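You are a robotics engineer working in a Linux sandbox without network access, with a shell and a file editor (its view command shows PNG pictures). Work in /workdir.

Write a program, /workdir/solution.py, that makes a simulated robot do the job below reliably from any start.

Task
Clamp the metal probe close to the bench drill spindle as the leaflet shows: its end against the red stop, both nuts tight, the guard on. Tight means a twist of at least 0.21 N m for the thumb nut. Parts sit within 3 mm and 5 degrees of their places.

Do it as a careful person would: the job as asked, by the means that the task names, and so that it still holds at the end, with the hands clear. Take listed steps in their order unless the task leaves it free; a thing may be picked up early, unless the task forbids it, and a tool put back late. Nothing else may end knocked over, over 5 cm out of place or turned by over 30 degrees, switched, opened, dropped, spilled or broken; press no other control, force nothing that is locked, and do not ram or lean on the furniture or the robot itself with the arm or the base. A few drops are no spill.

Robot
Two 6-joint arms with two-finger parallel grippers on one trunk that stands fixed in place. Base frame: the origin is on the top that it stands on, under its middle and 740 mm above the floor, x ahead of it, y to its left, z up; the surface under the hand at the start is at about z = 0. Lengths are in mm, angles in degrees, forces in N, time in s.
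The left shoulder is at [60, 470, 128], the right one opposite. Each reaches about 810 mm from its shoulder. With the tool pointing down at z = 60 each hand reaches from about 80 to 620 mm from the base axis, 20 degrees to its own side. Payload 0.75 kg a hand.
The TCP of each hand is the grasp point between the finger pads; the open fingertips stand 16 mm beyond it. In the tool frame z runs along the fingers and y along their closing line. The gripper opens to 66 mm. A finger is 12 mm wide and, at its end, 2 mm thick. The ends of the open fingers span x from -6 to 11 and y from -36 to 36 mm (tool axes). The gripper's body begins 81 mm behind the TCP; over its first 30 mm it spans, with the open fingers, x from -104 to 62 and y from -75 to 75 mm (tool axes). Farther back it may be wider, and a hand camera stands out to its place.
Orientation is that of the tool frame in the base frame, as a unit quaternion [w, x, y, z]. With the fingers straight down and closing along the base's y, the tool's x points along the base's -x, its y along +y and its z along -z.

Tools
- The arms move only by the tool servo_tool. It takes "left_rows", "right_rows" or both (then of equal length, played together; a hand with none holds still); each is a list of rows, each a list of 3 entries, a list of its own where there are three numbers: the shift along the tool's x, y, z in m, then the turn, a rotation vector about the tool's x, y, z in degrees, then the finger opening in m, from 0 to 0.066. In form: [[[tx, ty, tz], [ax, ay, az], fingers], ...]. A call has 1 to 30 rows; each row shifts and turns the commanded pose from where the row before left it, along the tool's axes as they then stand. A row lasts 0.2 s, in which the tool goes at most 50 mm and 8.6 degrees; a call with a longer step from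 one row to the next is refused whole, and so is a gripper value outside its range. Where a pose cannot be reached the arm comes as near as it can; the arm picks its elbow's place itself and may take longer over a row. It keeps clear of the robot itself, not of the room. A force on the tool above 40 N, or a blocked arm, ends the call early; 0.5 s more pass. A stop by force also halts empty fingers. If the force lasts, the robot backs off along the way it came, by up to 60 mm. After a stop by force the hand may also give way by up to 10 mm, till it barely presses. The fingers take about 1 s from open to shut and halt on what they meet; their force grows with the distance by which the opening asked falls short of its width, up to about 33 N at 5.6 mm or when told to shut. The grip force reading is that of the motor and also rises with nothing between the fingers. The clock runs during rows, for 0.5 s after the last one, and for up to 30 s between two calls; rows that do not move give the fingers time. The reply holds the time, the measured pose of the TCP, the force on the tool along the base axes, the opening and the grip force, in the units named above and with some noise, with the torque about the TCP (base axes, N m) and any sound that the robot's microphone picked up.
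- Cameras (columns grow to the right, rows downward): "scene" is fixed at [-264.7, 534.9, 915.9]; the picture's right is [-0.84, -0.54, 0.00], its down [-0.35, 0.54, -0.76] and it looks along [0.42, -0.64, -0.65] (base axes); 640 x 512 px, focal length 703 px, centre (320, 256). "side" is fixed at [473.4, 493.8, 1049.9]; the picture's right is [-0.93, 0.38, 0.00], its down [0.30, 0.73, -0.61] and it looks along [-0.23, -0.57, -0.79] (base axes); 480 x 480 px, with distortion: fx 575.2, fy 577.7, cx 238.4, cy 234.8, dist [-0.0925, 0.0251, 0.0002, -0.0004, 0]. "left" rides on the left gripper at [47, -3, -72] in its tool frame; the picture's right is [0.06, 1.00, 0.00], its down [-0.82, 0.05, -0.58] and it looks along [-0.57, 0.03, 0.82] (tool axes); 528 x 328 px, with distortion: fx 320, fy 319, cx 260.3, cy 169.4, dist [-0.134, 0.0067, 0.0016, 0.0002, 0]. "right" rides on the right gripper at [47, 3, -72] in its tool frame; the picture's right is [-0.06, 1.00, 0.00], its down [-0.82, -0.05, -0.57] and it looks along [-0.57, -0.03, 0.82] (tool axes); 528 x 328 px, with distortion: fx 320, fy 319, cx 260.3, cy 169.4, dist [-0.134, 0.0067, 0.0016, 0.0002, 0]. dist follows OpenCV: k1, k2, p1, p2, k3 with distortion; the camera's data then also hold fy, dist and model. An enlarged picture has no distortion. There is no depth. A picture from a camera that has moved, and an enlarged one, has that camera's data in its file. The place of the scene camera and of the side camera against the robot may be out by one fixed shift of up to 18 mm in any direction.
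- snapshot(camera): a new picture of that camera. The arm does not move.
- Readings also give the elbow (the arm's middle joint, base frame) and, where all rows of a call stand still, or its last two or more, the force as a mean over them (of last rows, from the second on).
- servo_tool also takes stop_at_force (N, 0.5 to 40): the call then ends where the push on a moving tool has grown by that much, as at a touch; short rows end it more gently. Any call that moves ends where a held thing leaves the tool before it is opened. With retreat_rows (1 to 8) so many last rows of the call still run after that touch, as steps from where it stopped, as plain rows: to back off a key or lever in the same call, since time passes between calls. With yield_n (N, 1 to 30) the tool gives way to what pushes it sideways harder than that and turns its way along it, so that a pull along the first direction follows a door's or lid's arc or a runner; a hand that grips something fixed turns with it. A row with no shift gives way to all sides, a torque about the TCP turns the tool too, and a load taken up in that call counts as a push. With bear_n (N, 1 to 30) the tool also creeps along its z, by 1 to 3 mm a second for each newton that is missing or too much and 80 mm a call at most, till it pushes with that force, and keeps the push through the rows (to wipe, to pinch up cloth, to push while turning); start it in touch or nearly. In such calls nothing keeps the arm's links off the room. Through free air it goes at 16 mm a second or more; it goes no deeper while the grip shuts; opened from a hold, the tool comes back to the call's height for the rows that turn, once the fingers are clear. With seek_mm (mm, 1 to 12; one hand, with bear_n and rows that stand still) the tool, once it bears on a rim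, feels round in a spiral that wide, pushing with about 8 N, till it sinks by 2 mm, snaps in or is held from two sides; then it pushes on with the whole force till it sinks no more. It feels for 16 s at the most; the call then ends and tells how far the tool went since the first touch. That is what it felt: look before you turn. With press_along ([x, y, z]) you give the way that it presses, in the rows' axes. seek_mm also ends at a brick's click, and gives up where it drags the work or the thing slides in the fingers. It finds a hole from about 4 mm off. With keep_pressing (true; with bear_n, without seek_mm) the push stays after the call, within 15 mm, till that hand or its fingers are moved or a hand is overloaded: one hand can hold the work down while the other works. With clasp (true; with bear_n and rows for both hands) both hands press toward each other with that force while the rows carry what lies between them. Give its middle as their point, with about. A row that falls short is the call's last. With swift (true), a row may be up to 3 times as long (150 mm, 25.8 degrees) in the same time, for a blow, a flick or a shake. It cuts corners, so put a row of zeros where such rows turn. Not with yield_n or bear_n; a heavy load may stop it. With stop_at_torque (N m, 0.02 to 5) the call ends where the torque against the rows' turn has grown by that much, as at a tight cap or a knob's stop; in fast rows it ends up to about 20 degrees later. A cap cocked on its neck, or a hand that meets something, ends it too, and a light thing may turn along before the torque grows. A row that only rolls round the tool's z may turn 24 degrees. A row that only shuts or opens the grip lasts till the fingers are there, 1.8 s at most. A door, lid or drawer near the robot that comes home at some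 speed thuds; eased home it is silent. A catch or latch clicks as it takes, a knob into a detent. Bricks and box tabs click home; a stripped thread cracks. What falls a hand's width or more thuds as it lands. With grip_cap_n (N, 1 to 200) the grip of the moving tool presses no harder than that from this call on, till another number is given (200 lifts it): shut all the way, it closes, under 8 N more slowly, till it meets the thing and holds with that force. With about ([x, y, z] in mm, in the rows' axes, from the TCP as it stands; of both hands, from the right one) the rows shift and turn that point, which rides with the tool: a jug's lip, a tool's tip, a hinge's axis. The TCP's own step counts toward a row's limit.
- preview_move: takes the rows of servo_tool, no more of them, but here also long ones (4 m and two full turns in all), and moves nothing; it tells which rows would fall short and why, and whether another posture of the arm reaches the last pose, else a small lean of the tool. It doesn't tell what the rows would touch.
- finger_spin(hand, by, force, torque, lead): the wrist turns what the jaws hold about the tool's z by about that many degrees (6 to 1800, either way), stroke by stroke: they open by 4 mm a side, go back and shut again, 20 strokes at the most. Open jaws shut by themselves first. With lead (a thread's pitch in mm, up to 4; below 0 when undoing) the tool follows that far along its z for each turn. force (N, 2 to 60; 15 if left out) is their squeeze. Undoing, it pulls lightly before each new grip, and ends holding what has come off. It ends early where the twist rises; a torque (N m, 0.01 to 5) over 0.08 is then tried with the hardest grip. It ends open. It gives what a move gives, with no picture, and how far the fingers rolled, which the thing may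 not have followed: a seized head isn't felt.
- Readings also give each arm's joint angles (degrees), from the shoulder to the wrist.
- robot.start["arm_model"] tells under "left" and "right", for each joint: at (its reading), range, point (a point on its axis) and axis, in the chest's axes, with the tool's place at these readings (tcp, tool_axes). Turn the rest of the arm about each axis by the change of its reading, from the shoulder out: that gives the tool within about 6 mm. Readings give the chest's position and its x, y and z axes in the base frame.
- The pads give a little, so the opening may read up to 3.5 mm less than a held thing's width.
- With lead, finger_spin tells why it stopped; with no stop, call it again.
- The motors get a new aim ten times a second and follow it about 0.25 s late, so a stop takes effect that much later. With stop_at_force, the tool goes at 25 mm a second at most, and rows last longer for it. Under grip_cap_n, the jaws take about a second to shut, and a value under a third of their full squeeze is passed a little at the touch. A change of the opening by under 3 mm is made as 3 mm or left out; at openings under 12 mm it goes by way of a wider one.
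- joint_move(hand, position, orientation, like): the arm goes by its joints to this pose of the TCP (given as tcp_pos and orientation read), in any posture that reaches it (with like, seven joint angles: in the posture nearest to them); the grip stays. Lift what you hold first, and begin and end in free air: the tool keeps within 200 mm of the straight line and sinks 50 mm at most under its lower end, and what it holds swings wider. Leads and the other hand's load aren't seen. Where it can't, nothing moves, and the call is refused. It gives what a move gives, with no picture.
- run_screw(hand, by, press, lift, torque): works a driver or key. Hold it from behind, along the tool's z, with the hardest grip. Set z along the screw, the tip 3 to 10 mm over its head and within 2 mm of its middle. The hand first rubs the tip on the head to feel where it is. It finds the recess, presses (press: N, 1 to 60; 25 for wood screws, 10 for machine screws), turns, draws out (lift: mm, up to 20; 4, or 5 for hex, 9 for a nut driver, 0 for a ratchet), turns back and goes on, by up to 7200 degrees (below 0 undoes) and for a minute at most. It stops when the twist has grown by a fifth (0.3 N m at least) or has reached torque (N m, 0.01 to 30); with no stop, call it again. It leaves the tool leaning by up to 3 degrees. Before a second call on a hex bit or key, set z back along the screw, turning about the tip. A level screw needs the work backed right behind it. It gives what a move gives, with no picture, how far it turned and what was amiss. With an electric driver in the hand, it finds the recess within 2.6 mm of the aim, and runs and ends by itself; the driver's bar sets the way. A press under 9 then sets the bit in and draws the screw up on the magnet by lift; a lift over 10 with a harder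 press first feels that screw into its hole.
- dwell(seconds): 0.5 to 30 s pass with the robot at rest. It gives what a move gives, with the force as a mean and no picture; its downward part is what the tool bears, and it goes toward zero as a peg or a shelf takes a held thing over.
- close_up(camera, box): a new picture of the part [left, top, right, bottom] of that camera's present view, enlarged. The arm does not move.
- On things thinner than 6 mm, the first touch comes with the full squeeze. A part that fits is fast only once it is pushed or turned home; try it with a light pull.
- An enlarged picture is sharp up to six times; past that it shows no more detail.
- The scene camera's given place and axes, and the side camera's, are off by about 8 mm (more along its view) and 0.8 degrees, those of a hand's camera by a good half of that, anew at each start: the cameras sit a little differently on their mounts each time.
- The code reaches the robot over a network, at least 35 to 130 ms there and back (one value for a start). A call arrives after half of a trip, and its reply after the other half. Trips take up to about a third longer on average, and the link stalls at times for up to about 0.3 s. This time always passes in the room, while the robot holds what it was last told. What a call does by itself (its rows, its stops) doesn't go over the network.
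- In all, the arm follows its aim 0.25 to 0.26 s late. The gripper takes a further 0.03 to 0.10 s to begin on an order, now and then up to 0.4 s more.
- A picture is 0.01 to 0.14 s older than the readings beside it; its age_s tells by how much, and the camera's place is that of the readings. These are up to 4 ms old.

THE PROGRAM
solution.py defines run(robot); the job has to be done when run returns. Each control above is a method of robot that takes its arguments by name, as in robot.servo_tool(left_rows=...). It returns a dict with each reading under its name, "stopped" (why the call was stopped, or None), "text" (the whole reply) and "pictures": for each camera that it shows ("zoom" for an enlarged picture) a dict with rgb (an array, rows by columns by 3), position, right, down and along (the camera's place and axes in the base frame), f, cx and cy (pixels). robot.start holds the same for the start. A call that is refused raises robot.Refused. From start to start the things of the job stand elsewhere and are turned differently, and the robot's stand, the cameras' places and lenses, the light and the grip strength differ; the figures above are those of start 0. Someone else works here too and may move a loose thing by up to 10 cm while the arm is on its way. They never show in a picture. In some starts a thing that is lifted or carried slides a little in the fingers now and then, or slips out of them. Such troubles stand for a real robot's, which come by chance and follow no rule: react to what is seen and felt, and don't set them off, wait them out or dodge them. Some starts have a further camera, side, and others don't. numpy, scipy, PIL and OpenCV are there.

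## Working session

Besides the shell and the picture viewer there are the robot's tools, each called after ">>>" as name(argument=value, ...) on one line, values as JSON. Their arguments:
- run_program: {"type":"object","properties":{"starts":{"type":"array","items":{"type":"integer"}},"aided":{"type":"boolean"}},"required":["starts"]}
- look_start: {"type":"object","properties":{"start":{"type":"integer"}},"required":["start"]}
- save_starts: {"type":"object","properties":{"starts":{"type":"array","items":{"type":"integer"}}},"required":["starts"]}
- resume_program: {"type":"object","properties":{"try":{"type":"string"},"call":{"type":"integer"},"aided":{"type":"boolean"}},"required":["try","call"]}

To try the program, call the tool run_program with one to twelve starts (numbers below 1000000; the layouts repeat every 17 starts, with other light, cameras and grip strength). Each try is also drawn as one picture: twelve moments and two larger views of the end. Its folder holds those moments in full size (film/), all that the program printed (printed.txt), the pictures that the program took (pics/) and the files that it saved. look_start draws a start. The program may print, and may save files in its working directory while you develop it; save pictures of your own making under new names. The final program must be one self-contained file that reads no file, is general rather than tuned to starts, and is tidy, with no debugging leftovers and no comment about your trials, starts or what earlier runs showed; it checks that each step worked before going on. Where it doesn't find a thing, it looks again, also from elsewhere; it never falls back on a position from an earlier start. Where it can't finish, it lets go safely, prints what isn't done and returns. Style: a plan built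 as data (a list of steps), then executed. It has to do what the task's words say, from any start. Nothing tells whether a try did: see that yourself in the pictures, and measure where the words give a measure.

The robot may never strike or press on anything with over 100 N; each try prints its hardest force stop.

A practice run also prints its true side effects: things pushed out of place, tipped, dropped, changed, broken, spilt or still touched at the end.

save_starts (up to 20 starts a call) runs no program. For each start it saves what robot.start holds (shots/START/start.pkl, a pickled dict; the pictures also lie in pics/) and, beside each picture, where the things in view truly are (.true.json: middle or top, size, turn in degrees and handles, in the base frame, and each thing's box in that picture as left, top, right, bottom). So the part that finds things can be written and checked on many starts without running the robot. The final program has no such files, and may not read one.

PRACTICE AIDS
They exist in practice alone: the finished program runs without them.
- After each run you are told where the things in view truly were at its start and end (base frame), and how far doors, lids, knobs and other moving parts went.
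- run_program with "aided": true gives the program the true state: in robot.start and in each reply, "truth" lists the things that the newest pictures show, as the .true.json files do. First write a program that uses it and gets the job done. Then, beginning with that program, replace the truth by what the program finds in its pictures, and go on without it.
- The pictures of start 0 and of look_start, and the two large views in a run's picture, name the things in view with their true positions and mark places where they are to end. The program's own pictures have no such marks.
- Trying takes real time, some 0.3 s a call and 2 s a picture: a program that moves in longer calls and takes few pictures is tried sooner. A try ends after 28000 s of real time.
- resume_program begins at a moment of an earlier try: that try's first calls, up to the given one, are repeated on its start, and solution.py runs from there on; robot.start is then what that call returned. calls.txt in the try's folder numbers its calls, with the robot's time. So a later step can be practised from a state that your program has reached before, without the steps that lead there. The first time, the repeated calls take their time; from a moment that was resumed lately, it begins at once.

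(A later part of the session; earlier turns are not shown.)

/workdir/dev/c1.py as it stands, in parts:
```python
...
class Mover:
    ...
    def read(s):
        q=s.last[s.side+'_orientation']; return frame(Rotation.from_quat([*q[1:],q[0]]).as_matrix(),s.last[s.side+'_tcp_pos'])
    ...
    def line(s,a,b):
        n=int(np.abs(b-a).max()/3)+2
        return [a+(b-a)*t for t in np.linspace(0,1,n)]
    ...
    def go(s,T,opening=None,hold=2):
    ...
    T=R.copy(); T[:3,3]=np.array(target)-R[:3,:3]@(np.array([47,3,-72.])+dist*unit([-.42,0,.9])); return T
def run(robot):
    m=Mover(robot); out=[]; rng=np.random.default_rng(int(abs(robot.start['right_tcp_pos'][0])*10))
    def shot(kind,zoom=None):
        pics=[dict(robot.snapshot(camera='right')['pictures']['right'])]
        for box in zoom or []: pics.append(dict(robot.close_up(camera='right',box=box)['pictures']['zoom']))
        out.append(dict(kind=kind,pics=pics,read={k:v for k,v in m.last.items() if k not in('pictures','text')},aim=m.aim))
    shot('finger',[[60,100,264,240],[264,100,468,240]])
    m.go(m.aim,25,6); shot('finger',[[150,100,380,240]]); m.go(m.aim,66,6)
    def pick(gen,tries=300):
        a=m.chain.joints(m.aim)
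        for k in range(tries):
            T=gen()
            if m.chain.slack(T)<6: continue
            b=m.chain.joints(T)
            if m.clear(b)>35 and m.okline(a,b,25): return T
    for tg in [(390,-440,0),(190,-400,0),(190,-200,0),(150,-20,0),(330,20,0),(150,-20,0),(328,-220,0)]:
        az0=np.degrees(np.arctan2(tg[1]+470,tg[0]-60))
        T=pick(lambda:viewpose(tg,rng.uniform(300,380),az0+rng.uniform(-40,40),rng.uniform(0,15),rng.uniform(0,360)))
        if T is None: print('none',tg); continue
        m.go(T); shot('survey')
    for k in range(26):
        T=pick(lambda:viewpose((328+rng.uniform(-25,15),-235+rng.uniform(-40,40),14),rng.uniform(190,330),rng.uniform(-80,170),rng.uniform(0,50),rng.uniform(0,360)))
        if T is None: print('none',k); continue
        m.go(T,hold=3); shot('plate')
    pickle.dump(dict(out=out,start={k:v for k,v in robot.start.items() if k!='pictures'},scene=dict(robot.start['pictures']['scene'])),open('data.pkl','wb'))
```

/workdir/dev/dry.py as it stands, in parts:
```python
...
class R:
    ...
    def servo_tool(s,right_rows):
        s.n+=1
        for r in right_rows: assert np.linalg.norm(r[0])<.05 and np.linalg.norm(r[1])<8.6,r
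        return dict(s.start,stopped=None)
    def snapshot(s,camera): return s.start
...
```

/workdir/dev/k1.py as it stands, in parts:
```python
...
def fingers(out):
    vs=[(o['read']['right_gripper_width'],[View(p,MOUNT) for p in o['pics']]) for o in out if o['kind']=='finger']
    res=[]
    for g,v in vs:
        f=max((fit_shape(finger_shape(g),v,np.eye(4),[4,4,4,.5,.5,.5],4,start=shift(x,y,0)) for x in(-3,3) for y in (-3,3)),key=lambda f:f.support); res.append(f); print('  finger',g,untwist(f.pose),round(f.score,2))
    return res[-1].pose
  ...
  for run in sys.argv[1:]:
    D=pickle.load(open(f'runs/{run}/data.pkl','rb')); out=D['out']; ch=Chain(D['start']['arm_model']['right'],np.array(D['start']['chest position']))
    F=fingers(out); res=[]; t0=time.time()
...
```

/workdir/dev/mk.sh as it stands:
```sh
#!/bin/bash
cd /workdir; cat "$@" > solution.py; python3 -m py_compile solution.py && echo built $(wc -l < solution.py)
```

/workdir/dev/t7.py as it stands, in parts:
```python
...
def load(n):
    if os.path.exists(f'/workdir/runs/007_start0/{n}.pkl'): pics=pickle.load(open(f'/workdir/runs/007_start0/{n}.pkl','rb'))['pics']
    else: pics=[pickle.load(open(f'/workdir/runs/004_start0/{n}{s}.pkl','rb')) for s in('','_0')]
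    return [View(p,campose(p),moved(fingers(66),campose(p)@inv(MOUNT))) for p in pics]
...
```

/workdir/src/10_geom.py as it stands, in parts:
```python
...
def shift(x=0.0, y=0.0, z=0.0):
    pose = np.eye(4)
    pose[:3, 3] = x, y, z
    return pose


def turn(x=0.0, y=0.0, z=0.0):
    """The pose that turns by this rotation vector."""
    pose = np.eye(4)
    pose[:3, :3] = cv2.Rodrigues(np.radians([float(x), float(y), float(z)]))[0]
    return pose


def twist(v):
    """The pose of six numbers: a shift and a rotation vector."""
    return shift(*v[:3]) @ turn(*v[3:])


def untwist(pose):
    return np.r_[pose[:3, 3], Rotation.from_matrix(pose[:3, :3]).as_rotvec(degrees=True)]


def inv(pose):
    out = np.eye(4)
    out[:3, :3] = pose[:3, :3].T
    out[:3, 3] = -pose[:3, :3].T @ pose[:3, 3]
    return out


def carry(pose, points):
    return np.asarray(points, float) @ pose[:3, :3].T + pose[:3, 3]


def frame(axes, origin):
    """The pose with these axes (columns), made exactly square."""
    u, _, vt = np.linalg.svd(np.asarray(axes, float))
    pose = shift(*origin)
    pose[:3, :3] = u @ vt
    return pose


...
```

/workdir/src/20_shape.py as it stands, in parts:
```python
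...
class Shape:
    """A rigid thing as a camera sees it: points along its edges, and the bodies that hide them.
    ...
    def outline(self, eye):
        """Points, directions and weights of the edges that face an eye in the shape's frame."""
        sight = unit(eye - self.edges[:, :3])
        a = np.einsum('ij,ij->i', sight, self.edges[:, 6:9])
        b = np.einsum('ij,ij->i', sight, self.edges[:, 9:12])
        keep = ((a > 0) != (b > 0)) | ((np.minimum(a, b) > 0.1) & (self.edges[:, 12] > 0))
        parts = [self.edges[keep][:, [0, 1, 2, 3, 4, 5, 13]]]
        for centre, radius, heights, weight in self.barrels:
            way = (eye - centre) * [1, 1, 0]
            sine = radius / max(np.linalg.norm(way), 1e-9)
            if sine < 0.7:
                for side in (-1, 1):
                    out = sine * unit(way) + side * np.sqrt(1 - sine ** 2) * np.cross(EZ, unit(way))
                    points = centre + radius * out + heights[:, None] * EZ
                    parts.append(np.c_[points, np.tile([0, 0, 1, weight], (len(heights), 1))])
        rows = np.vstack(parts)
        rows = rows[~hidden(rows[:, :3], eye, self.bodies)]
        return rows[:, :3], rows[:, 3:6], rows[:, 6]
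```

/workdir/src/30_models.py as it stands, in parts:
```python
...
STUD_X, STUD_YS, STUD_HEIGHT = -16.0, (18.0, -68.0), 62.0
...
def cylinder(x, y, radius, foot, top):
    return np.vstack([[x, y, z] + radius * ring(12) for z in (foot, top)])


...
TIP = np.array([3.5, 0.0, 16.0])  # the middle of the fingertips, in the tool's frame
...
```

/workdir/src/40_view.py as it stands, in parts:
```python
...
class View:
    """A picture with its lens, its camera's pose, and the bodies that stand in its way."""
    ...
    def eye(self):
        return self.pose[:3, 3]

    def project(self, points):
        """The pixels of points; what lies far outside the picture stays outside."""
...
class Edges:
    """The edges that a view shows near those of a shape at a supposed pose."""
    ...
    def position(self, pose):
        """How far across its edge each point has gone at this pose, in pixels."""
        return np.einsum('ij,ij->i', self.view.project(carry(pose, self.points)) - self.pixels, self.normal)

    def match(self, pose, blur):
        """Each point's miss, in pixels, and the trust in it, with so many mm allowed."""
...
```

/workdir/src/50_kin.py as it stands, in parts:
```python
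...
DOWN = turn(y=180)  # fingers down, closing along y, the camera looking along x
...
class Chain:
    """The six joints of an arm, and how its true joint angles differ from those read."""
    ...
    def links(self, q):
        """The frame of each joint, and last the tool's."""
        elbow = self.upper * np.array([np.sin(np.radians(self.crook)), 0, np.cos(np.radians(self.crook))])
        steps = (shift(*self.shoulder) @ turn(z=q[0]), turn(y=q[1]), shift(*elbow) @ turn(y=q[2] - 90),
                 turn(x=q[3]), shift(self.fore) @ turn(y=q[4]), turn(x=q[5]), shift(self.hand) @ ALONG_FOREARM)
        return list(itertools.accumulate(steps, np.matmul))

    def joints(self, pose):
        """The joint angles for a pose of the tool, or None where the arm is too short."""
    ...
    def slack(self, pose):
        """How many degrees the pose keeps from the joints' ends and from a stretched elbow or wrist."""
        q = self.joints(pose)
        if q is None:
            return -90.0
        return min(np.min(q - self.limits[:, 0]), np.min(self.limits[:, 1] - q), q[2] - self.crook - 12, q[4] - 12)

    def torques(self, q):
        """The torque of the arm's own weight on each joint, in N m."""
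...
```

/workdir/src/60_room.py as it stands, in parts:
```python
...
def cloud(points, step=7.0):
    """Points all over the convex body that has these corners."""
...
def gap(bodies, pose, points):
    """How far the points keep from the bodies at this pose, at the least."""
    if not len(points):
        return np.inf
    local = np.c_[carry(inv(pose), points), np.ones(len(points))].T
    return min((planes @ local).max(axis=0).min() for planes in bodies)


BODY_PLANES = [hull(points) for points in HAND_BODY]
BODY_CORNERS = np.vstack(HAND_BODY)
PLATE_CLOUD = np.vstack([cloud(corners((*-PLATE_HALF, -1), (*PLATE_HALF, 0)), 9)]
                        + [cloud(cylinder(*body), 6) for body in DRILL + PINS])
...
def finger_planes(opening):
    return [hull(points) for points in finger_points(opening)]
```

```bash
cd /workdir; cat > dev/k2.py <<'E'
exec(open('/workdir/dev/lib.py').read())
MOUNT=twist([47.5,2.8,-71.5,-26.85,-28.5,90.2])
for run in sys.argv[1:]:
    D=pickle.load(open(f'dev/k_{run}.pkl','rb')); ch=Chain(D['start']['arm_model']['right'],np.array(D['start']['chest position']))
    R=D['res']; prev=None
    for r in R:
        r['dir']=np.sign(r['q']-prev) if prev is not None else np.zeros(6); prev=r['q']; r['tq']=ch.torques(r['q']); r['lag']=r['aim']-r['q']
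    R=[r for r in R if r['score']>.55]
    M0=inv(D['F'])@MOUNT
    print(run,'q-qr sd',np.std([r['q']-r['qr'] for r in R],0),'\n torques',np.mean([r['tq'] for r in R],0),np.std([r['tq'] for r in R],0))
    for name,use in (('offs',(1,0,0,0)),('offs+flex',(1,1,0,0)),('offs+flex+sign',(1,1,1,0)),('offs+flex+sign+dir',(1,1,1,1))):
        def resid(x,raw=False):
            P=shift(x[0],x[1],14)@turn(z=x[2]); M=M0@twist(x[3:9]); out=[]
            for r in R:
                q=r['q']+x[9:15]+use[1]*x[15:21]*r['tq']+use[2]*x[21:27]*np.tanh(r['tq']/.02)+use[3]*x[27:33]*r['dir']
                C=ch.links(q)[-1]@M
                e=untwist(inv(r['rel'])@inv(C)@P)
                out.append(e if raw else e/[.5,.5,.5,.15,.15,.15])
            if raw: return np.array(out)
            return np.r_[np.ravel(out),x[3:9]/[1,1,1,.3,.3,.3],x[9:15]/[.01,3,3,3,3,3],x[15:21]/3,x[21:27]/1,x[27:33]/1]
        o=least_squares(resid,np.r_[328,-220,np.zeros(31)]); x=o.x
        print(' ',name,'rms',np.sqrt((resid(x,True)**2).mean(0)),'P',x[:3],'M',x[3:9]); print('      off',x[9:15],'flex',x[15:21],'sign',x[21:27],'dir',x[27:33])
    L=np.array([r['lag'] for r in R]); 
    for j in range(6):
        A=np.array([[1,r['tq'][j],r['dir'][j]] for r in R]); c=np.linalg.lstsq(A,L[:,j],rcond=None)[0]; print('   lag',j,c,np.std(L[:,j]-A@c).round(2))
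E
python3 dev/k2.py 008_start1 008_start2 008_start3 008_start4
```

```text
008_start1 q-qr sd [0.05 0.04 0.06 0.06 0.07 0.09] 
 torques [ 0.    4.    4.12 -0.14  0.04  0.01] [0.   1.31 0.2  0.26 0.15 0.04]
  offs rms [0.28 0.29 0.33 0.09 0.15 0.07] P [ 329.32 -209.49    0.51] M [-0.39  0.21  1.91  0.22  0.19  0.16]
      off [ 0.   -0.21  0.53  1.23 -1.93 -1.55] flex [0. 0. 0. 0. 0. 0.] sign [0. 0. 0. 0. 0. 0.] dir [0. 0. 0. 0. 0. 0.]
  offs+flex rms [0.24 0.26 0.31 0.1  0.12 0.06] P [ 328.9  -209.75    0.51] M [-0.37 -0.02  2.2   0.2   0.2   0.16]
      off [ 0.   -0.37  0.53  1.26 -1.84 -1.52] flex [-0.    0.02  0.    0.27  0.22 -0.57] sign [0. 0. 0. 0. 0. 0.] dir [0. 0. 0. 0. 0. 0.]
  offs+flex+sign rms [0.26 0.25 0.32 0.1  0.11 0.06] P [ 328.83 -209.8     0.51] M [-0.38  0.01  2.16  0.2   0.19  0.16]
      off [ 0.   -0.36  0.56  1.26 -1.85 -1.53] flex [-0.    0.02 -0.02  0.18  0.29 -0.69] sign [-0.   -0.04  0.06  0.03 -0.01  0.01] dir [0. 0. 0. 0. 0. 0.]
  offs+flex+sign+dir rms [0.24 0.24 0.3  0.09 0.11 0.07] P [ 328.73 -209.86    0.53] M [-0.4   0.01  2.18  0.19  0.19  0.16]
      off [-0.   -0.37  0.62  1.26 -1.84 -1.54] flex [ 0.    0.02 -0.03  0.21  0.31 -0.62] sign [-0.   -0.04  0.07  0.04 -0.01  0.01] dir [ 0.02 -0.   -0.    0.02  0.01 -0.01]
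   lag 0 [0.11 0.   0.05] 0.2
   lag 1 [ 0.04 -0.06  0.42] 0.24
   lag 2 [ 0.52 -0.11  0.44] 0.24
   lag 3 [0.2  0.68 0.13] 0.17
   lag 4 [-0.17  0.89  0.26] 0.22
   lag 5 [-0.02  0.92  0.1 ] 0.27
008_start2 q-qr sd [0.05 0.06 0.06 0.08 0.06 0.1 ] 
 torques [ 0.    3.85  4.2  -0.16  0.1   0.01] [0.   1.52 0.19 0.2  0.17 0.04]
  offs rms [0.24 0.39 0.28 0.11 0.12 0.06] P [ 327.97 -204.39    0.97] M [-0.28 -0.34  1.8   0.28  0.15  0.14]
      off [ 0.   -0.17  0.22  3.57 -1.8   1.72] flex [0. 0. 0. 0. 0. 0.] sign [0. 0. 0. 0. 0. 0.] dir [0. 0. 0. 0. 0. 0.]
  offs+flex rms [0.26 0.35 0.26 0.11 0.12 0.06] P [ 328.12 -204.27    0.97] M [-0.29 -0.38  1.87  0.28  0.15  0.15]
      off [ 0.   -0.08  0.06  3.58 -1.77  1.73] flex [ 0.   -0.01  0.03  0.03 -0.1  -0.11] sign [0. 0. 0. 0. 0. 0.] dir [0. 0. 0. 0. 0. 0.]
  offs+flex+sign rms [0.26 0.35 0.26 0.11 0.12 0.06] P [ 328.12 -204.26    0.97] M [-0.29 -0.38  1.86  0.28  0.15  0.15]
      off [ 0.   -0.08  0.    3.58 -1.77  1.72] flex [ 0.   -0.01  0.04  0.05 -0.06 -0.27] sign [-0.   -0.01  0.   -0.01 -0.01  0.01] dir [0. 0. 0. 0. 0. 0.]
  offs+flex+sign+dir rms [0.27 0.32 0.26 0.11 0.11 0.06] P [ 327.91 -204.33    0.99] M [-0.31 -0.38  1.89  0.29  0.15  0.14]
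      off [-0.   -0.12  0.07  3.58 -1.76  1.71] flex [ 0.   -0.01  0.03  0.01 -0.07 -0.23] sign [ 0.   -0.01  0.01 -0.01 -0.01  0.01] dir [ 0.03  0.01 -0.   -0.01 -0.01 -0.01]
   lag 0 [0.14 0.   0.1 ] 0.14
   lag 1 [ 0.03 -0.06  0.3 ] 0.16
   lag 2 [ 3.73 -0.9   0.34] 0.16
   lag 3 [0.09 0.49 0.21] 0.25
   lag 4 [-0.11  0.72  0.15] 0.16
   lag 5 [0.28 1.16 0.14] 0.21
008_start3 q-qr sd [0.05 0.05 0.05 0.08 0.05 0.09] 
 torques [ 0.    3.83  4.1  -0.    0.04  0.  ] [0.   1.21 0.18 0.32 0.14 0.04]
  offs rms [0.35 0.46 0.55 0.24 0.33 0.12] P [ 335.56 -216.33   -0.64] M [-0.22  0.34  2.75  0.39  0.14  0.13]
      off [ 0.   -0.25  0.7  -1.74 -2.55 -0.82] flex [0. 0. 0. 0. 0. 0.] sign [0. 0. 0. 0. 0. 0.] dir [0. 0. 0. 0. 0. 0.]
  offs+flex rms [0.35 0.42 0.46 0.21 0.28 0.12] P [ 333.98 -217.85   -0.6 ] M [-0.42  0.26  2.68  0.33  0.16  0.15]
      off [-0.   -0.82  0.28 -1.74 -2.44 -0.87] flex [-0.    0.06  0.16  0.63  0.09 -0.32] sign [0. 0. 0. 0. 0. 0.] dir [0. 0. 0. 0. 0. 0.]
  offs+flex+sign rms [0.33 0.42 0.46 0.22 0.28 0.12] P [ 333.96 -217.86   -0.61] M [-0.42  0.27  2.66  0.33  0.15  0.15]
      off [-0.   -0.74  0.3  -1.74 -2.45 -0.87] flex [ 0.    0.06  0.15  0.52  0.04 -0.88] sign [-0.   -0.08  0.03  0.04  0.01  0.03] dir [0. 0. 0. 0. 0. 0.]
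  offs+flex+sign+dir rms [0.36 0.39 0.49 0.2  0.27 0.12] P [ 333.7  -217.88   -0.56] M [-0.45  0.27  2.59  0.31  0.15  0.15]
      off [ 0.   -0.74  0.74 -1.73 -2.46 -0.92] flex [ 0.    0.06  0.04  0.53  0.33 -0.58] sign [-0.   -0.08  0.08  0.05  0.    0.02] dir [-0.01 -0.01 -0.    0.    0.05 -0.02]
   lag 0 [0.05 0.   0.11] 0.22
   lag 1 [ 0.19 -0.13  0.43] 0.23
   lag 2 [ 1.44 -0.39  0.26] 0.24
   lag 3 [0.18 0.84 0.21] 0.13
   lag 4 [0.15 0.49 0.11] 0.18
   lag 5 [-0.01  0.4   0.13] 0.28
008_start4 q-qr sd [0.06 0.05 0.05 0.07 0.06 0.1 ] 
 torques [ 0.    3.36  4.2  -0.05  0.14 -0.  ] [0.   1.09 0.17 0.24 0.18 0.04]
  offs rms [0.25 0.32 0.45 0.15 0.19 0.11] P [ 332.32 -220.07   -1.03] M [-0.27 -0.17  2.24  0.29  0.22  0.15]
      off [-0.    0.24  0.   -3.31 -0.08 -2.32] flex [0. 0. 0. 0. 0. 0.] sign [0. 0. 0. 0. 0. 0.] dir [0. 0. 0. 0. 0. 0.]
  offs+flex rms [0.26 0.25 0.26 0.07 0.09 0.05] P [ 330.63 -221.3    -0.99] M [-0.23 -0.49  2.46  0.21  0.2   0.14]
      off [-0.   -0.28 -0.67 -3.24  0.1  -2.39] flex [-0.    0.06  0.2   0.79  0.28 -0.51] sign [0. 0. 0. 0. 0. 0.] dir [0. 0. 0. 0. 0. 0.]
  offs+flex+sign rms [0.27 0.22 0.25 0.06 0.09 0.05] P [ 330.62 -221.26   -0.99] M [-0.22 -0.48  2.42  0.21  0.2   0.14]
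      off [-0.   -0.24 -0.63 -3.24  0.09 -2.39] flex [ 0.    0.06  0.2   0.86  0.17 -0.56] sign [-0.   -0.03 -0.07 -0.03  0.02 -0.  ] dir [0. 0. 0. 0. 0. 0.]
  offs+flex+sign+dir rms [0.27 0.21 0.25 0.06 0.09 0.05] P [ 330.62 -221.26   -1.  ] M [-0.21 -0.43  2.37  0.21  0.2   0.14]
      off [ 0.   -0.24 -0.52 -3.24  0.07 -2.38] flex [-0.    0.06  0.18  0.87  0.22 -0.72] sign [ 0.   -0.03 -0.06 -0.03  0.02 -0.  ] dir [-0.01 -0.01 -0.01  0.01  0.   -0.01]
   lag 0 [-0.12  0.    0.18] 0.24
   lag 1 [-0.24  0.02  0.41] 0.12
   lag 2 [ 1.74 -0.42  0.52] 0.22
   lag 3 [0.41 0.91 0.16] 0.19
   lag 4 [0.07 0.1  0.16] 0.18
   lag 5 [-0.27  2.1   0.2 ] 0.25
```

```bash
cd /workdir; cat > dev/g1.py <<'E'
exec(open('/workdir/dev/lib.py').read())
st=pickle.load(open('shots/0/start.pkl','rb'))
chs={h:Chain(st['arm_model'][h],np.array(st['chest position'])) for h in('right','left')}
P=shift(330,-213,14)
pts=np.vstack([carry(P,PLATE_CLOUD),cloud([(400,y,0) for y in(-540,-90)]+[(560,y,265) for y in(-540,-90)]+[(600,-540,0),(600,-90,0)],12)])
nuts=np.vstack([carry(P,cloud(cylinder(-16,y,15,44,63),5)) for y in STUD_YS])
def G(p,psi,phi): return shift(*p)@turn(z=psi)@turn(y=phi)@DOWN@shift(*-TIP)
def ev(T,op,h='right',extra=None):
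    ch=chs[h]; s=ch.slack(T); p=pts if extra is None else np.vstack([pts,extra])
    return s,gap(BODY_PLANES,T,p),gap(finger_planes(op),T,p),carry(T,BODY_CORNERS)[:,2].min()
def table(name,part,p,psis,op,rise,h='right',extra=None):
    print(name,h)
    for psi in psis:
        row=[]
        for phi in range(-50,51,10):
            r=np.min([ev(P@shift(0,0,z)@part@G(p,psi,phi),op,h,extra) for z in (0,rise/2,rise)],0)
            row.append('%4d/%3d/%2d'%(r[0],min(r[1],r[3]),min(r[2],99)))
        print(' psi%4d'%psi,' '.join(row))
print('        ',' '.join('%11d'%p for p in range(-50,51,10)))
table('cradle1',shift(-16,18,0),(-5,0,12),(0,180),38,75)
table('cradle2',shift(-16,-68,0),(-5,0,12),(0,180),38,75)
table('strap1',shift(-16,18,25),(-8,0,4.5),(0,180),30,50)
table('collar1',shift(-16,18,35),(0,0,4.5),(0,45,90,135,180,225,270),30,40)
table('nut1',shift(-16,18,44),(0,0,13),range(0,360,20),38,25)
table('probe',shift(3,-8,23.3),(0,-15,-1),(90,270),14,40)
for y in(-22,22):
  for h in('right','left'): table('guard pane %d'%y,shift(-41,96,0),(0,y,48),(90,270),14,25,h,nuts)
E
python3 dev/g1.py
```

```text
                 -50         -40         -30         -20         -10           0          10          20          30          40          50
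cradle1 right
 psi   0   36/ 31/ 8   30/ 25/ 7   28/ 15/ 7   30/  3/ 9   36/ -6/ 4   44/-10/ 1   47/-10/ 1   39/-10/ 1   30/-10/ 1   22/-16/ 1   14/-20/ 2
 psi 180   14/ -9/ 5   22/ -9/ 3   27/-10/ 1   30/-10/ 1   35/-10/ 1   43/ -8/ 1   36/ -1/ 5   30/ 11/ 9   28/ 22/ 7   30/ 31/ 8   37/ 18/ 8
cradle2 right
 psi   0   27/ 32/ 8   24/ 45/ 7   21/ 44/ 7   24/ 43/ 9   31/ 36/10   40/ 30/12   49/ 28/11   40/  6/10   32/-10/ 8   23/-15/ 7   15/-19/ 7
 psi 180   14/ -3/ 4   15/ 17/ 5   17/ 33/ 8   20/ 35/ 9   25/ 29/10   32/ 29/11   31/ 30/10   24/ 33/ 9   21/ 37/ 7   24/ 42/ 8   27/ 18/ 8
strap1 right
 psi   0   38/ 34/10   32/ 27/10   31/ 17/11   33/  6/11   39/ -6/ 7   47/-10/ 5   49/-10/ 5   40/-10/ 5   31/-10/ 5   23/-16/ 5   15/-16/ 6
 psi 180   15/-10/ 9   23/-10/ 5   27/-10/ 5   31/-10/ 5   36/-10/ 5   43/ -9/ 5   39/  0/ 9   33/ 12/10   31/ 23/10   32/ 33/10   38/ 35/10
collar1 right
 psi   0   38/ 32/11   33/ 22/10   32/ 11/10   35/  0/10   41/-10/ 5   49/ -9/ 5   48/-10/ 5   39/-10/ 5   31/-10/ 5   22/-16/ 5   14/-16/ 8
 psi  45   -8/ 29/ 0   -6/ 28/ 1    8/  9/ 2   23/  0/ 4   36/-10/ 6   49/-18/ 7   45/-20/-1   33/-24/-9   22/-25/-10   11/-25/-11    0/-25/-11
 psi  90   34/  0/ 1   29/  8/ 1   29/ 15/ 1   33/ -3/ 0   40/-18/ 0   49/-21/ 0   48/-20/ 0   38/-25/-2   29/-24/-8   20/-24/-10   12/-19/-11
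 psi 135   42/ 23/10   47/ 20/10   51/ 12/10   52/  5/10   49/ -2/ 9   49/ -9/ 0   50/-10/-2   53/-10/-4   49/-10/-4   44/-10/-4   39/ -5/-3
 psi 180   14/-10/ 9   22/-10/ 9   28/-10/ 5   31/-10/ 5   35/-10/ 5   42/ -9/ 5   41/ -5/ 5   35/  6/ 9   32/ 18/10   33/ 27/11   38/ 37/11
 psi 225   -3/-25/-11   -3/-25/-11   -3/-25/-10   -3/-16/-3   -3/ -3/ 6   -2/  3/ 6   -2/  8/ 4   -1/ 15/ 2    0/ 24/ 1   -7/ 33/ 1   -7/ 29/-1
 psi 270   12/-24/-12   20/-24/-10   25/-25/-5   27/-22/ 0   31/-10/ 0   38/ -4/ 0   40/  5/ 0   33/ 17/ 0   29/ 29/ 1   29/ 23/ 1   34/ 12/ 1
nut1 right
 psi   0   39/ 32/15   35/ 22/14   35/ 11/14   38/  0/ 8   44/-10/ 2   52/-10/ 1   48/-10/ 1   39/-10/ 1   30/-10/ 1   22/-11/ 1   14/-16/ 4
 psi  20   21/ 40/14   18/ 25/14   22/ 17/14   31/ 16/14   41/  6/ 8   52/ -7/ 0   45/ -9/-5   35/-10/-8   24/-10/-8   14/-10/-10    5/-15/-11
 psi  40   -2/ 38/13    0/ 29/14   13/ 12/14   27/  1/14   40/ -6/13   52/-12/ 9   44/-20/-3   33/-20/-9   21/-25/-10   10/-25/-11    0/-25/-12
 psi  60    4/ 24/10    4/ 27/11   15/ 15/10   27/ -4/ 9   40/-16/11   52/-20/13   45/-19/ 7   33/-25/-3   22/-25/-9   11/-25/-10    1/-25/-12
 psi  80   26/ 12/ 7   23/ 21/ 8   25/ 17/ 8   33/ -2/10   42/-18/11   52/-18/13   46/-18/11   36/-25/ 3   26/-25/-3   16/-25/-8    7/-22/-10
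 psi 100   43/ 12/11   39/ 21/12   38/ 12/13   40/ -2/13   45/-10/13   52/-13/13   49/-17/ 3   40/-17/-7   32/-19/-10   24/-19/-12   17/-11/-11
 psi 120   48/ 27/14   54/ 25/14   50/ 12/14   49/ 10/14   49/  5/14   52/ -1/ 4   52/ -9/-4   47/-10/-11   41/-10/-11   35/-10/-11   29/-10/-11
 psi 140   38/ 23/14   43/ 15/14   48/  9/14   52/  3/14   54/ -3/ 5   52/-10/-1   52/-10/-3   54/-10/-5   51/-10/-5   47/ -9/-5   42/ -1/-2
 psi 160   25/  6/14   32/  0/14   38/ -4/14   45/ -8/ 5   51/-10/ 2   52/-10/ 2   48/-10/ 2   46/ -8/ 2   47/  0/ 3   50/  7/ 5   54/ 17/10
 psi 180   13/-10/ 5   22/-10/ 5   28/-10/ 1   31/-10/ 1   36/-10/ 1   42/-10/ 1   44/ -5/ 3   38/  6/ 8   34/ 17/12   35/ 28/14   39/ 36/15
 psi 200    5/-10/-11   14/-10/-9   15/-10/-10   16/-10/-7   18/ -9/-3   22/  0/ 5   28/ 13/11   30/ 24/14   22/ 26/14   18/ 31/14   21/ 35/14
 psi 220    0/-25/-12    0/-25/-11    0/-25/-10    0/-10/-6    1/ -3/ 3    2/  7/13    3/  9/14    6/ 15/14   12/ 24/14    0/ 33/14   -1/ 43/12
 psi 240    1/-25/-12    4/-25/-10    4/-25/-5    4/-21/ 2    6/-10/14    7/ -4/13   10/  5/11   15/ 17/10   14/ 28/11    4/ 39/11    5/ 30/10
 psi 260    7/-25/-10   16/-25/-6   18/-25/ 0   20/-21/ 8   23/-11/13   28/ -6/12   34/  7/11   32/ 19/10   25/ 30/ 9   23/ 34/ 8   26/ 24/ 8
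 psi 280   16/-19/-11   24/-19/-12   32/-17/-8   35/-13/ 0   40/ -6/10   48/ -1/13   45/  6/13   40/ 15/13   38/ 25/13   39/ 34/12   43/ 24/11
 psi 300   28/-10/-11   35/-10/-11   41/-10/-11   47/-10/-8   52/ -7/ 0   52/  4/12   49/ 14/14   49/ 18/14   50/ 23/14   53/ 25/14   52/ 17/14
 psi 320   42/ -5/ 0   47/ -9/-4   51/-10/-5   54/-10/-5   52/-10/-3   52/ -7/ 2   54/  0/ 6   52/  6/14   48/ 12/14   43/  8/14   38/ -4/14
 psi 340   49/ 12/14   50/  2/12   47/ -5/ 4   46/ -9/ 2   48/-10/ 2   52/-10/ 2   51/ -9/ 2   45/ -7/ 5   38/ -1/ 9   32/ -5/14   25/-18/14
probe right
 psi  90   39/ 11/-10   33/ 21/-9   30/ 23/ 0   32/ 24/10   37/  4/19   45/-11/17   53/-19/ 8   44/-20/-1   35/-25/-6   27/-26/-9   19/-26/-10
 psi 270   19/-25/-9   25/-25/-9   27/-23/-3   31/ -2/ 6   36/ 13/15   44/ 32/21   37/ 41/12   32/ 36/ 2   30/ 33/-5   33/ 25/-7   39/ 22/-10
guard pane -22 right
 psi  90   26/ 11/ 1   23/  2/ 9   26/  0/ 7   33/ -1/-1   42/ -9/-10   53/-10/-11   45/-10/-11   35/-10/-11   24/-10/-11   14/ -5/-11    4/  4/-5
 psi 270    4/  0/-7   14/ -5/-11   21/-10/-11   22/-10/-10   25/-10/-11   29/-10/-11   36/ -9/-6   32/  3/ 0   25/  4/ 6   23/  4/ 4   27/-11/-2
guard pane -22 left
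 psi  90  -90/ 11/ 1  -90/  2/ 9  -90/  0/ 7  -90/ -1/-1  -90/ -9/-10  -90/-10/-11  -90/-10/-11    2/-10/-11   24/-10/-11   25/ -5/-11   14/  4/-5
 psi 270   15/  0/-7   26/ -5/-11   24/-10/-11  -90/-10/-10  -90/-10/-11  -90/-10/-11  -90/ -9/-6  -90/  3/ 0  -90/  4/ 6  -90/  4/ 4  -90/-11/-2
guard pane 22 right
 psi  90   22/ -1/-7   20/ -6/-11   25/-10/-11   34/-10/-11   45/-10/-11   49/-10/-11   41/ -9/-6   29/  3/ 0   17/  4/ 6    5/ 10/11   -7/ 18/13
 psi 270   -6/ 16/16    5/  4/15   18/  0/ 7   21/ -1/-1   23/ -9/-10   26/-10/-11   32/-10/-11   33/-10/-10   24/-10/-11   20/ -5/-11   22/  0/-6
guard pane 22 left
 psi  90  -90/ -1/-7  -90/ -6/-11  -90/-10/-11  -90/-10/-11  -90/-10/-11  -90/-10/-11    7/ -9/-6   22/  3/ 0   29/  4/ 6   21/ 10/11   13/ 18/13
 psi 270   13/ 16/16   22/  4/15   33/  0/ 7   27/ -1/-1   -1/ -9/-10  -90/-10/-11  -90/-10/-11  -90/-10/-10  -90/-10/-11  -90/ -5/-11  -90/  0/-6
```

```bash
cd /workdir; cat > dev/k3.py <<'E'
exec(open('/workdir/dev/lib.py').read())
from scipy.spatial import cKDTree
MOUNT=twist([47.5,2.8,-71.5,-26.85,-28.5,90.2])
data=[]
for run in sys.argv[1:]:
    D=pickle.load(open(f'dev/k_{run}.pkl','rb')); ch=Chain(D['start']['arm_model']['right'],np.array(D['start']['chest position']))
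    R=[r for r in D['res'] if r['score']>.55]
    for r in R: r['tq']=ch.torques(r['q'])
    def resid(x,raw=False):
        P=shift(x[0],x[1],14)@turn(z=x[2]); M=MOUNT@twist(x[3:9]); out=[]
        for r in R:
            C=ch.links(r['q']+x[9:15]+x[15:21]*r['tq'])[-1]@M
            out.append(untwist(inv(r['rel'])@inv(C)@P)/[.3,.3,.3,.12,.12,.08])
        return np.r_[np.ravel(out),x[3:9]/[4,4,8,.4,.4,.4],x[9:15]/[.01,1,1,3,3,3],x[15:21]/[.1,.1,.2,.8,.8,.8]]
    o=least_squares(resid,np.r_[328,-220,np.zeros(19)],loss='soft_l1'); x=o.x; sd=np.sqrt(np.diag(np.linalg.inv(o.jac.T@o.jac)))
    M=MOUNT@twist(x[3:9]); print(run,x[3:9],sd[3:9],'finger resid',untwist(inv(inv(D['F'])@MOUNT)@M),'\n  off',x[9:15],sd[9:15],'flex',x[15:21],sd[15:21])
    for o in pickle.load(open(f'runs/{run}/data.pkl','rb'))['out'][:2]:
        data.append((o['read']['right_gripper_width'],[View(p,M) for p in o['pics']],M@inv(MOUNT)@D['F'],run))
def shape(p,g):
    s=Shape(1.0)
    for sg in(-1,1):
        P=lambda x,y,z:(x,sg*(g/2+y),z); n=[1,0,-1]
        s.line(P(p['xa'],p['ya'],p['za']),P(p['xb'],p['ya'],p['za']),n,n)
        s.line(P(p['xa'],p['yc'],p['za']),P(p['xd'],p['yd'],-12),n,n)
        s.line(P(p['xb'],p['ya'],p['za']),P(p['xe'],p['ye'],-22),n,n)
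    return s
p=dict(xa=8.4,ya=0,za=16,xb=-1.4,yc=2.2,xd=14.2,yd=15,xe=-15,ye=3.9); free=list(p); p00=dict(p)
Ts={d[3]:d[2] for d in data}; runs=list(Ts)
for it,span in enumerate((1.5,1,.7,.5,.5,.3,.3,.3,.2,.2,.2,.2)):
    n=len(free)+6*len(runs); A=np.zeros((n,n)); b=np.zeros(n); k=len(free)
    A[:k,:k]=np.eye(k)/25; b[:k]=-np.array([p[q]-p00[q] for q in free])/25; tot=sw=0
    for i,r in enumerate(runs):
        W=np.diag(np.array([.3,.3,.5,.1,.1,.1])**-2.); sl=slice(k+6*i,k+6*i+6); A[sl,sl]=W; b[sl]=-W@untwist(Ts[r])
    for g,vs,_,r in data:
        S=shape(p,g); T=Ts[r]; i=runs.index(r)
        for v in vs:
            e=Edges(v,S,T,2*span); J=np.zeros((len(e.points),n))
            for j,q in enumerate(free):
                P=shape({**p,q:p[q]+.002},g).edges[:,:3]; dd,ii=cKDTree(P).query(e.points)
                J[:,j]=np.where(dd<.01,np.einsum('ij,ij->i',v.project(carry(T,P[ii]))-e.pixels,e.normal)/.002,0)
            for j in range(6): J[:,k+6*i+j]=e.position(T@twist(np.eye(6)[j]*.01))/.01
            m,t=e.match(T,span*.7); w=t/(1+(e.scale*.25)**2); A+=J.T@(J*w[:,None]); b+=J.T@(m*w); sw+=t.sum(); tot+=len(t)
    x=np.linalg.solve(A,b)
    for j,q in enumerate(free): p[q]+=x[j]
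    for i,r in enumerate(runs): Ts[r]=Ts[r]@twist(x[k+6*i:k+6*i+6])
print({k:round(float(v),2) for k,v in p.items()},sw/tot)
for r in runs: print(untwist(Ts[r]))
E
python3 dev/k3.py 008_start1 008_start2 008_start3 008_start4
cat > dev/c2.py <<'E'
def run(robot):
    np.set_printoptions(precision=2, suppress=True, linewidth=200)
    m=Mover(robot)
    T=shift(300,-281,130)@turn(z=180)@turn(y=33)@DOWN@shift(*-TIP)
    m.go(shift(250,-330,230)@turn(z=100)@DOWN); m.go(shift(0,0,30)@T); m.go(T,hold=0)
    ref=m.read(); MOUNT=twist([47.5,2.8,-71.5,-26.85,-28.5,90.2])
    def show(tag):
        R=m.read(); print(tag,'t',m.last['clock'],'pos',R[:3,3]-ref[:3,3],'lagq',m.chain.joints(m.aim)-m.chain.joints(R),'F',m.last['right_ft_force'],'M',m.last['right_wrist_torque'])
    for k in range(8):
        m.last=robot.dwell(seconds=.5); show('dwell')
        p=robot.snapshot(camera='right')['pictures']['right']; C=frame(np.array([p['right'],p['down'],p['along']]).T,p['position'])@inv(MOUNT)
        print('     cam',C[:3,3]-ref[:3,3],m.last['right_joint angles'])
    def step(v,hold=0):
        P=shift(*v)@m.aim; d=untwist(inv(m.aim)@P); m.aim=P
        m.last=robot.servo_tool(right_rows=[[(d[:3]/1000).tolist(),[0,0,0],.066]]+[[[0,0,0],[0,0,0],.066]]*hold); show(str(v))
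    for v in [(1,0,0)]*4+[(-1,0,0)]*6+[(0,1,0)]*4+[(0,-1,0)]*6+[(0,0,2)]*6+[(0,0,-2)]*7+[(0,0,-10)]*3: step(v)
E
python3 - <<'E'
s=open('/workdir/dev/c1.py').read(); open('/workdir/dev/mover.py','w').write(s[:s.index('def run(')])
E
dev/mk.sh src/[1-6]*.py dev/mover.py dev/c2.py
```

```text
008_start1 [-1.27 -3.72 -6.53  0.15 -0.   -0.02] [0.41 0.21 0.28 0.03 0.23 0.32] finger resid [-0.53 -0.16  2.48  0.2   0.3   0.03] 
  off [-0.   -0.28  0.4   1.23 -1.81 -1.32] [0.01 0.13 0.25 0.02 0.05 0.4 ] flex [-0.    0.01  0.    0.24  0.22 -0.29] [0.1  0.02 0.06 0.08 0.11 0.51]
008_start2 [3.1  0.83 9.82 0.39 0.31 0.21] [0.4  0.21 0.31 0.03 0.29 0.41] finger resid [-0.36 -0.6   2.13  0.26  0.22  0.08] 
  off [-0.   -0.07  0.08  3.56 -1.72  1.88] [0.01 0.17 0.36 0.03 0.05 0.51] flex [ 0.   -0.02  0.01  0.11  0.02 -0.3 ] [0.1  0.02 0.08 0.11 0.11 0.52]
008_start3 [-5.17  4.38 -4.91 -0.1  -0.43 -0.21] [0.46 0.24 0.29 0.04 0.3  0.42] finger resid [-0.6  -0.27  3.32  0.28  0.35 -0.12] 
  off [-0.   -0.53  0.16 -1.76 -2.37 -0.55] [0.01 0.15 0.26 0.02 0.05 0.53] flex [ 0.    0.03  0.13  0.5   0.08 -0.11] [0.1  0.02 0.07 0.08 0.11 0.48]
008_start4 [-2.36 -0.46  7.37 -0.    0.07  0.03] [0.36 0.23 0.36 0.04 0.23 0.33] finger resid [-0.49 -0.8   3.21  0.22  0.44 -0.19] 
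  off [-0.   -0.09 -0.49 -3.25  0.18 -1.94] [0.01 0.14 0.3  0.02 0.06 0.41] flex [ 0.    0.03  0.1   0.72  0.39 -0.14] [0.1  0.02 0.08 0.09 0.11 0.48]
{'xa': 8.32, 'ya': -0.16, 'za': 17.29, 'xb': -1.65, 'yc': 1.49, 'xd': 14.14, 'yd': 14.48, 'xe': -15.95, 'ye': 3.85} 0.8535871007220072
[-0.09 -0.06 -0.08 -0.09 -0.02  0.1 ]
[ 0.2   0.01  0.07 -0.08 -0.    0.12]
[-0.08 -0.18 -0.49 -0.06  0.01 -0.08]
[-0.04  0.12  0.51 -0.05  0.01 -0.11]
built 612
```

>>> run_program(starts=[1])

```text
start 1: the program ran to its end; ended at 49 s after 55 calls; force stops 0; side effects: none; picture: runs/009_start1/film.png
truly, at the start (base frame, mm): probe cradle middle [269.0, 36.0, 12.0], turned -94.0 degrees; strap clamp middle [156.0, -315.0, 5.0], turned -95.0 degrees; clamp collar middle [285.0, -383.0, 5.0], turned 84.0 degrees; probe cradle middle [232.0, -56.0, 12.0], turned -75.0 degrees; strap clamp middle [215.0, -398.0, 5.0], turned -66.0 degrees; clamp collar middle [365.0, -481.0, 5.0], turned 105.0 degrees; end stop middle [307.0, -28.0, 18.0], turned 114.0 degrees; spark guard middle [391.0, 5.0, 29.0], turned -96.0 degrees; short metal probe middle [198.0, -195.0, 26.0], turned -85.0 degrees; thumb nut middle [361.0, -409.0, 10.0], turned 81.0 degrees; thumb nut middle [286.0, -503.0, 10.0], turned 66.0 degrees; cylinder barrel middle [430.0, 485.0, 35.0], turned -90.0 degrees; rear head middle [237.0, 479.0, 12.0], turned -85.0 degrees; knurled bolt middle [401.0, 257.0, 67.0], turned 90.0 degrees; piston middle [420.0, 565.0, 56.0], turned -90.0 degrees; leaflet middle [524.0, -312.0, 133.0], turned -95.0 degrees
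truly, at the end (base frame, mm): probe cradle middle [269.0, 36.0, 12.0], turned -94.0 degrees; strap clamp middle [156.0, -315.0, 5.0], turned -95.0 degrees; clamp collar middle [285.0, -383.0, 5.0], turned 84.0 degrees; probe cradle middle [232.0, -56.0, 12.0], turned -75.0 degrees; strap clamp middle [215.0, -398.0, 5.0], turned -66.0 degrees; clamp collar middle [365.0, -481.0, 5.0], turned 105.0 degrees; end stop middle [307.0, -28.0, 18.0], turned 114.0 degrees; spark guard middle [391.0, 5.0, 29.0], turned -96.0 degrees; short metal probe middle [198.0, -195.0, 26.0], turned -85.0 degrees; thumb nut middle [361.0, -409.0, 10.0], turned 81.0 degrees; thumb nut middle [286.0, -503.0, 10.0], turned 66.0 degrees; small probe rest middle [198.0, -195.0, 14.0], turned -85.0 degrees; leaflet middle [524.0, -312.0, 133.0], turned -95.0 degrees; cylinder barrel middle [430.0, 485.0, 35.0], turned -90.0 degrees; rear head middle [237.0, 479.0, 12.0], turned -85.0 degrees; knurled bolt middle [401.0, 257.0, 67.0], turned 90.0 degrees
4, 2.1, 0.5] M [0.12, 0.01, 0.02]
(0, -1, 0) t 33.2 pos [-3.   0.5 -3.7] lagq [-0.03 -0.4   0.34  0.14  0.1  -0.38] F [2.4, 4.6, 0.5] M [0.15, 0.01, 0.06]
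(0, -1, 0) t 34.0 pos [-2.5 -0.5 -4.2] lagq [-0.04 -0.65  0.45  0.28 -0.03 -0.59] F [3.6, 6.6, 0.6] M [-0.01, 0.03, -0.04]
(0, -1, 0) t 34.8 pos [-3.  -1.2 -3.9] lagq [-0.19 -0.62  0.48  0.27 -0.17 -0.69] F [3.8, 7.6, 1.4] M [0.0, 0.03, -0.04]
(0, -1, 0) t 35.7 pos [-2.4 -2.8 -4.1] lagq [ 0.03 -0.58  0.41  0.25  0.02 -0.39] F [4.2, 7.4, 0.7] M [-0.17, 0.02, -0.11]
(0, 0, 2) t 36.5 pos [-2.8 -3.1 -3.3] lagq [-0.1  -0.57  0.09  0.57  0.23 -0.84] F [2.7, 4.6, -2.1] M [0.2, -0.13, 0.18]
(0, 0, 2) t 37.3 pos [-3.4 -4.2 -2.4] lagq [-0.04 -0.5  -0.14  0.49  0.25 -0.78] F [2.5, 3.9, -2.7] M [0.19, -0.14, 0.22]
(0, 0, 2) t 38.1 pos [-4.2 -5.5 -1.6] lagq [-0.06 -0.41 -0.42  0.49  0.19 -0.7 ] F [1.6, -0.1, -4.9] M [0.22, -0.11, 0.19]
(0, 0, 2) t 38.9 pos [-4.6 -6.2 -1.5] lagq [-0.01 -0.58 -0.59  0.43  0.23 -0.72] F [1.5, 0.2, -5.5] M [0.22, -0.16, 0.22]
(0, 0, 2) t 39.8 pos [-4.6 -6.4  1.4] lagq [ 0.01 -0.45 -0.5   0.33  0.07 -0.54] F [0.7, -0.1, -6.3] M [0.16, -0.15, 0.15]
(0, 0, 2) t 40.6 pos [-5.  -6.6  2.9] lagq [-0.05 -0.41 -0.64  0.38  0.11 -0.65] F [2.2, -0.8, -6.4] M [0.21, -0.19, 0.19]
(0, 0, -2) t 41.5 pos [-5.  -6.5  3.2] lagq [-0.06 -0.24 -0.3   0.18 -0.31 -0.32] F [1.4, 0.9, -1.4] M [-0.16, 0.06, -0.13]
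(0, 0, -2) t 42.3 pos [-4.2 -4.3  3.6] lagq [-0.01 -0.08 -0.02  0.04  0.04 -0.19] F [-0.3, 2.4, 2.0] M [-0.16, 0.15, -0.16]
(0, 0, -2) t 43.1 pos [-3.4 -3.7  4. ] lagq [-0.01  0.06  0.26  0.12 -0.09 -0.32] F [0.6, 2.2, 3.6] M [-0.2, 0.14, -0.18]
(0, 0, -2) t 43.9 pos [-3.5 -3.5  3. ] lagq [-0.11  0.16  0.35  0.18 -0.24 -0.25] F [0.2, 1.3, 5.7] M [-0.19, 0.16, -0.18]
(0, 0, -2) t 44.8 pos [-3.  -3.1  0.9] lagq [-0.06  0.04  0.43  0.19 -0.18 -0.23] F [0.9, 1.4, 4.2] M [-0.15, 0.13, -0.21]
(0, 0, -2) t 45.6 pos [-3.  -3.1 -1.7] lagq [-0.06 -0.01  0.35  0.25 -0.07 -0.33] F [0.4, 1.8, 4.0] M [-0.19, 0.17, -0.15]
(0, 0, -2) t 46.4 pos [-3.  -3.  -3.8] lagq [-0.02  0.03  0.29  0.22  0.07 -0.32] F [-0.9, 1.4, 5.1] M [-0.2, 0.16, -0.16]
(0, 0, -10) t 47.2 pos [ -3.   -3.2 -12.8] lagq [-0.01  0.16  0.4   0.12 -0.16 -0.25] F [-0.4, 1.8, 4.5] M [-0.17, 0.16, -0.16]
(0, 0, -10) t 48.0 pos [ -2.3  -3.7 -22.6] lagq [ 0.21  0.22  0.41  0.05 -0.09  0.01] F [0.0, 0.9, 4.7] M [-0.18, 0.11, -0.16]
(0, 0, -10) t 48.9 pos [ -2.   -3.3 -31.6] lagq [ 0.22  0.26  0.6  -0.09 -0.27  0.22] F [0.1, 1.9, 4.8] M [-0.18, 0.11, -0.17]
```

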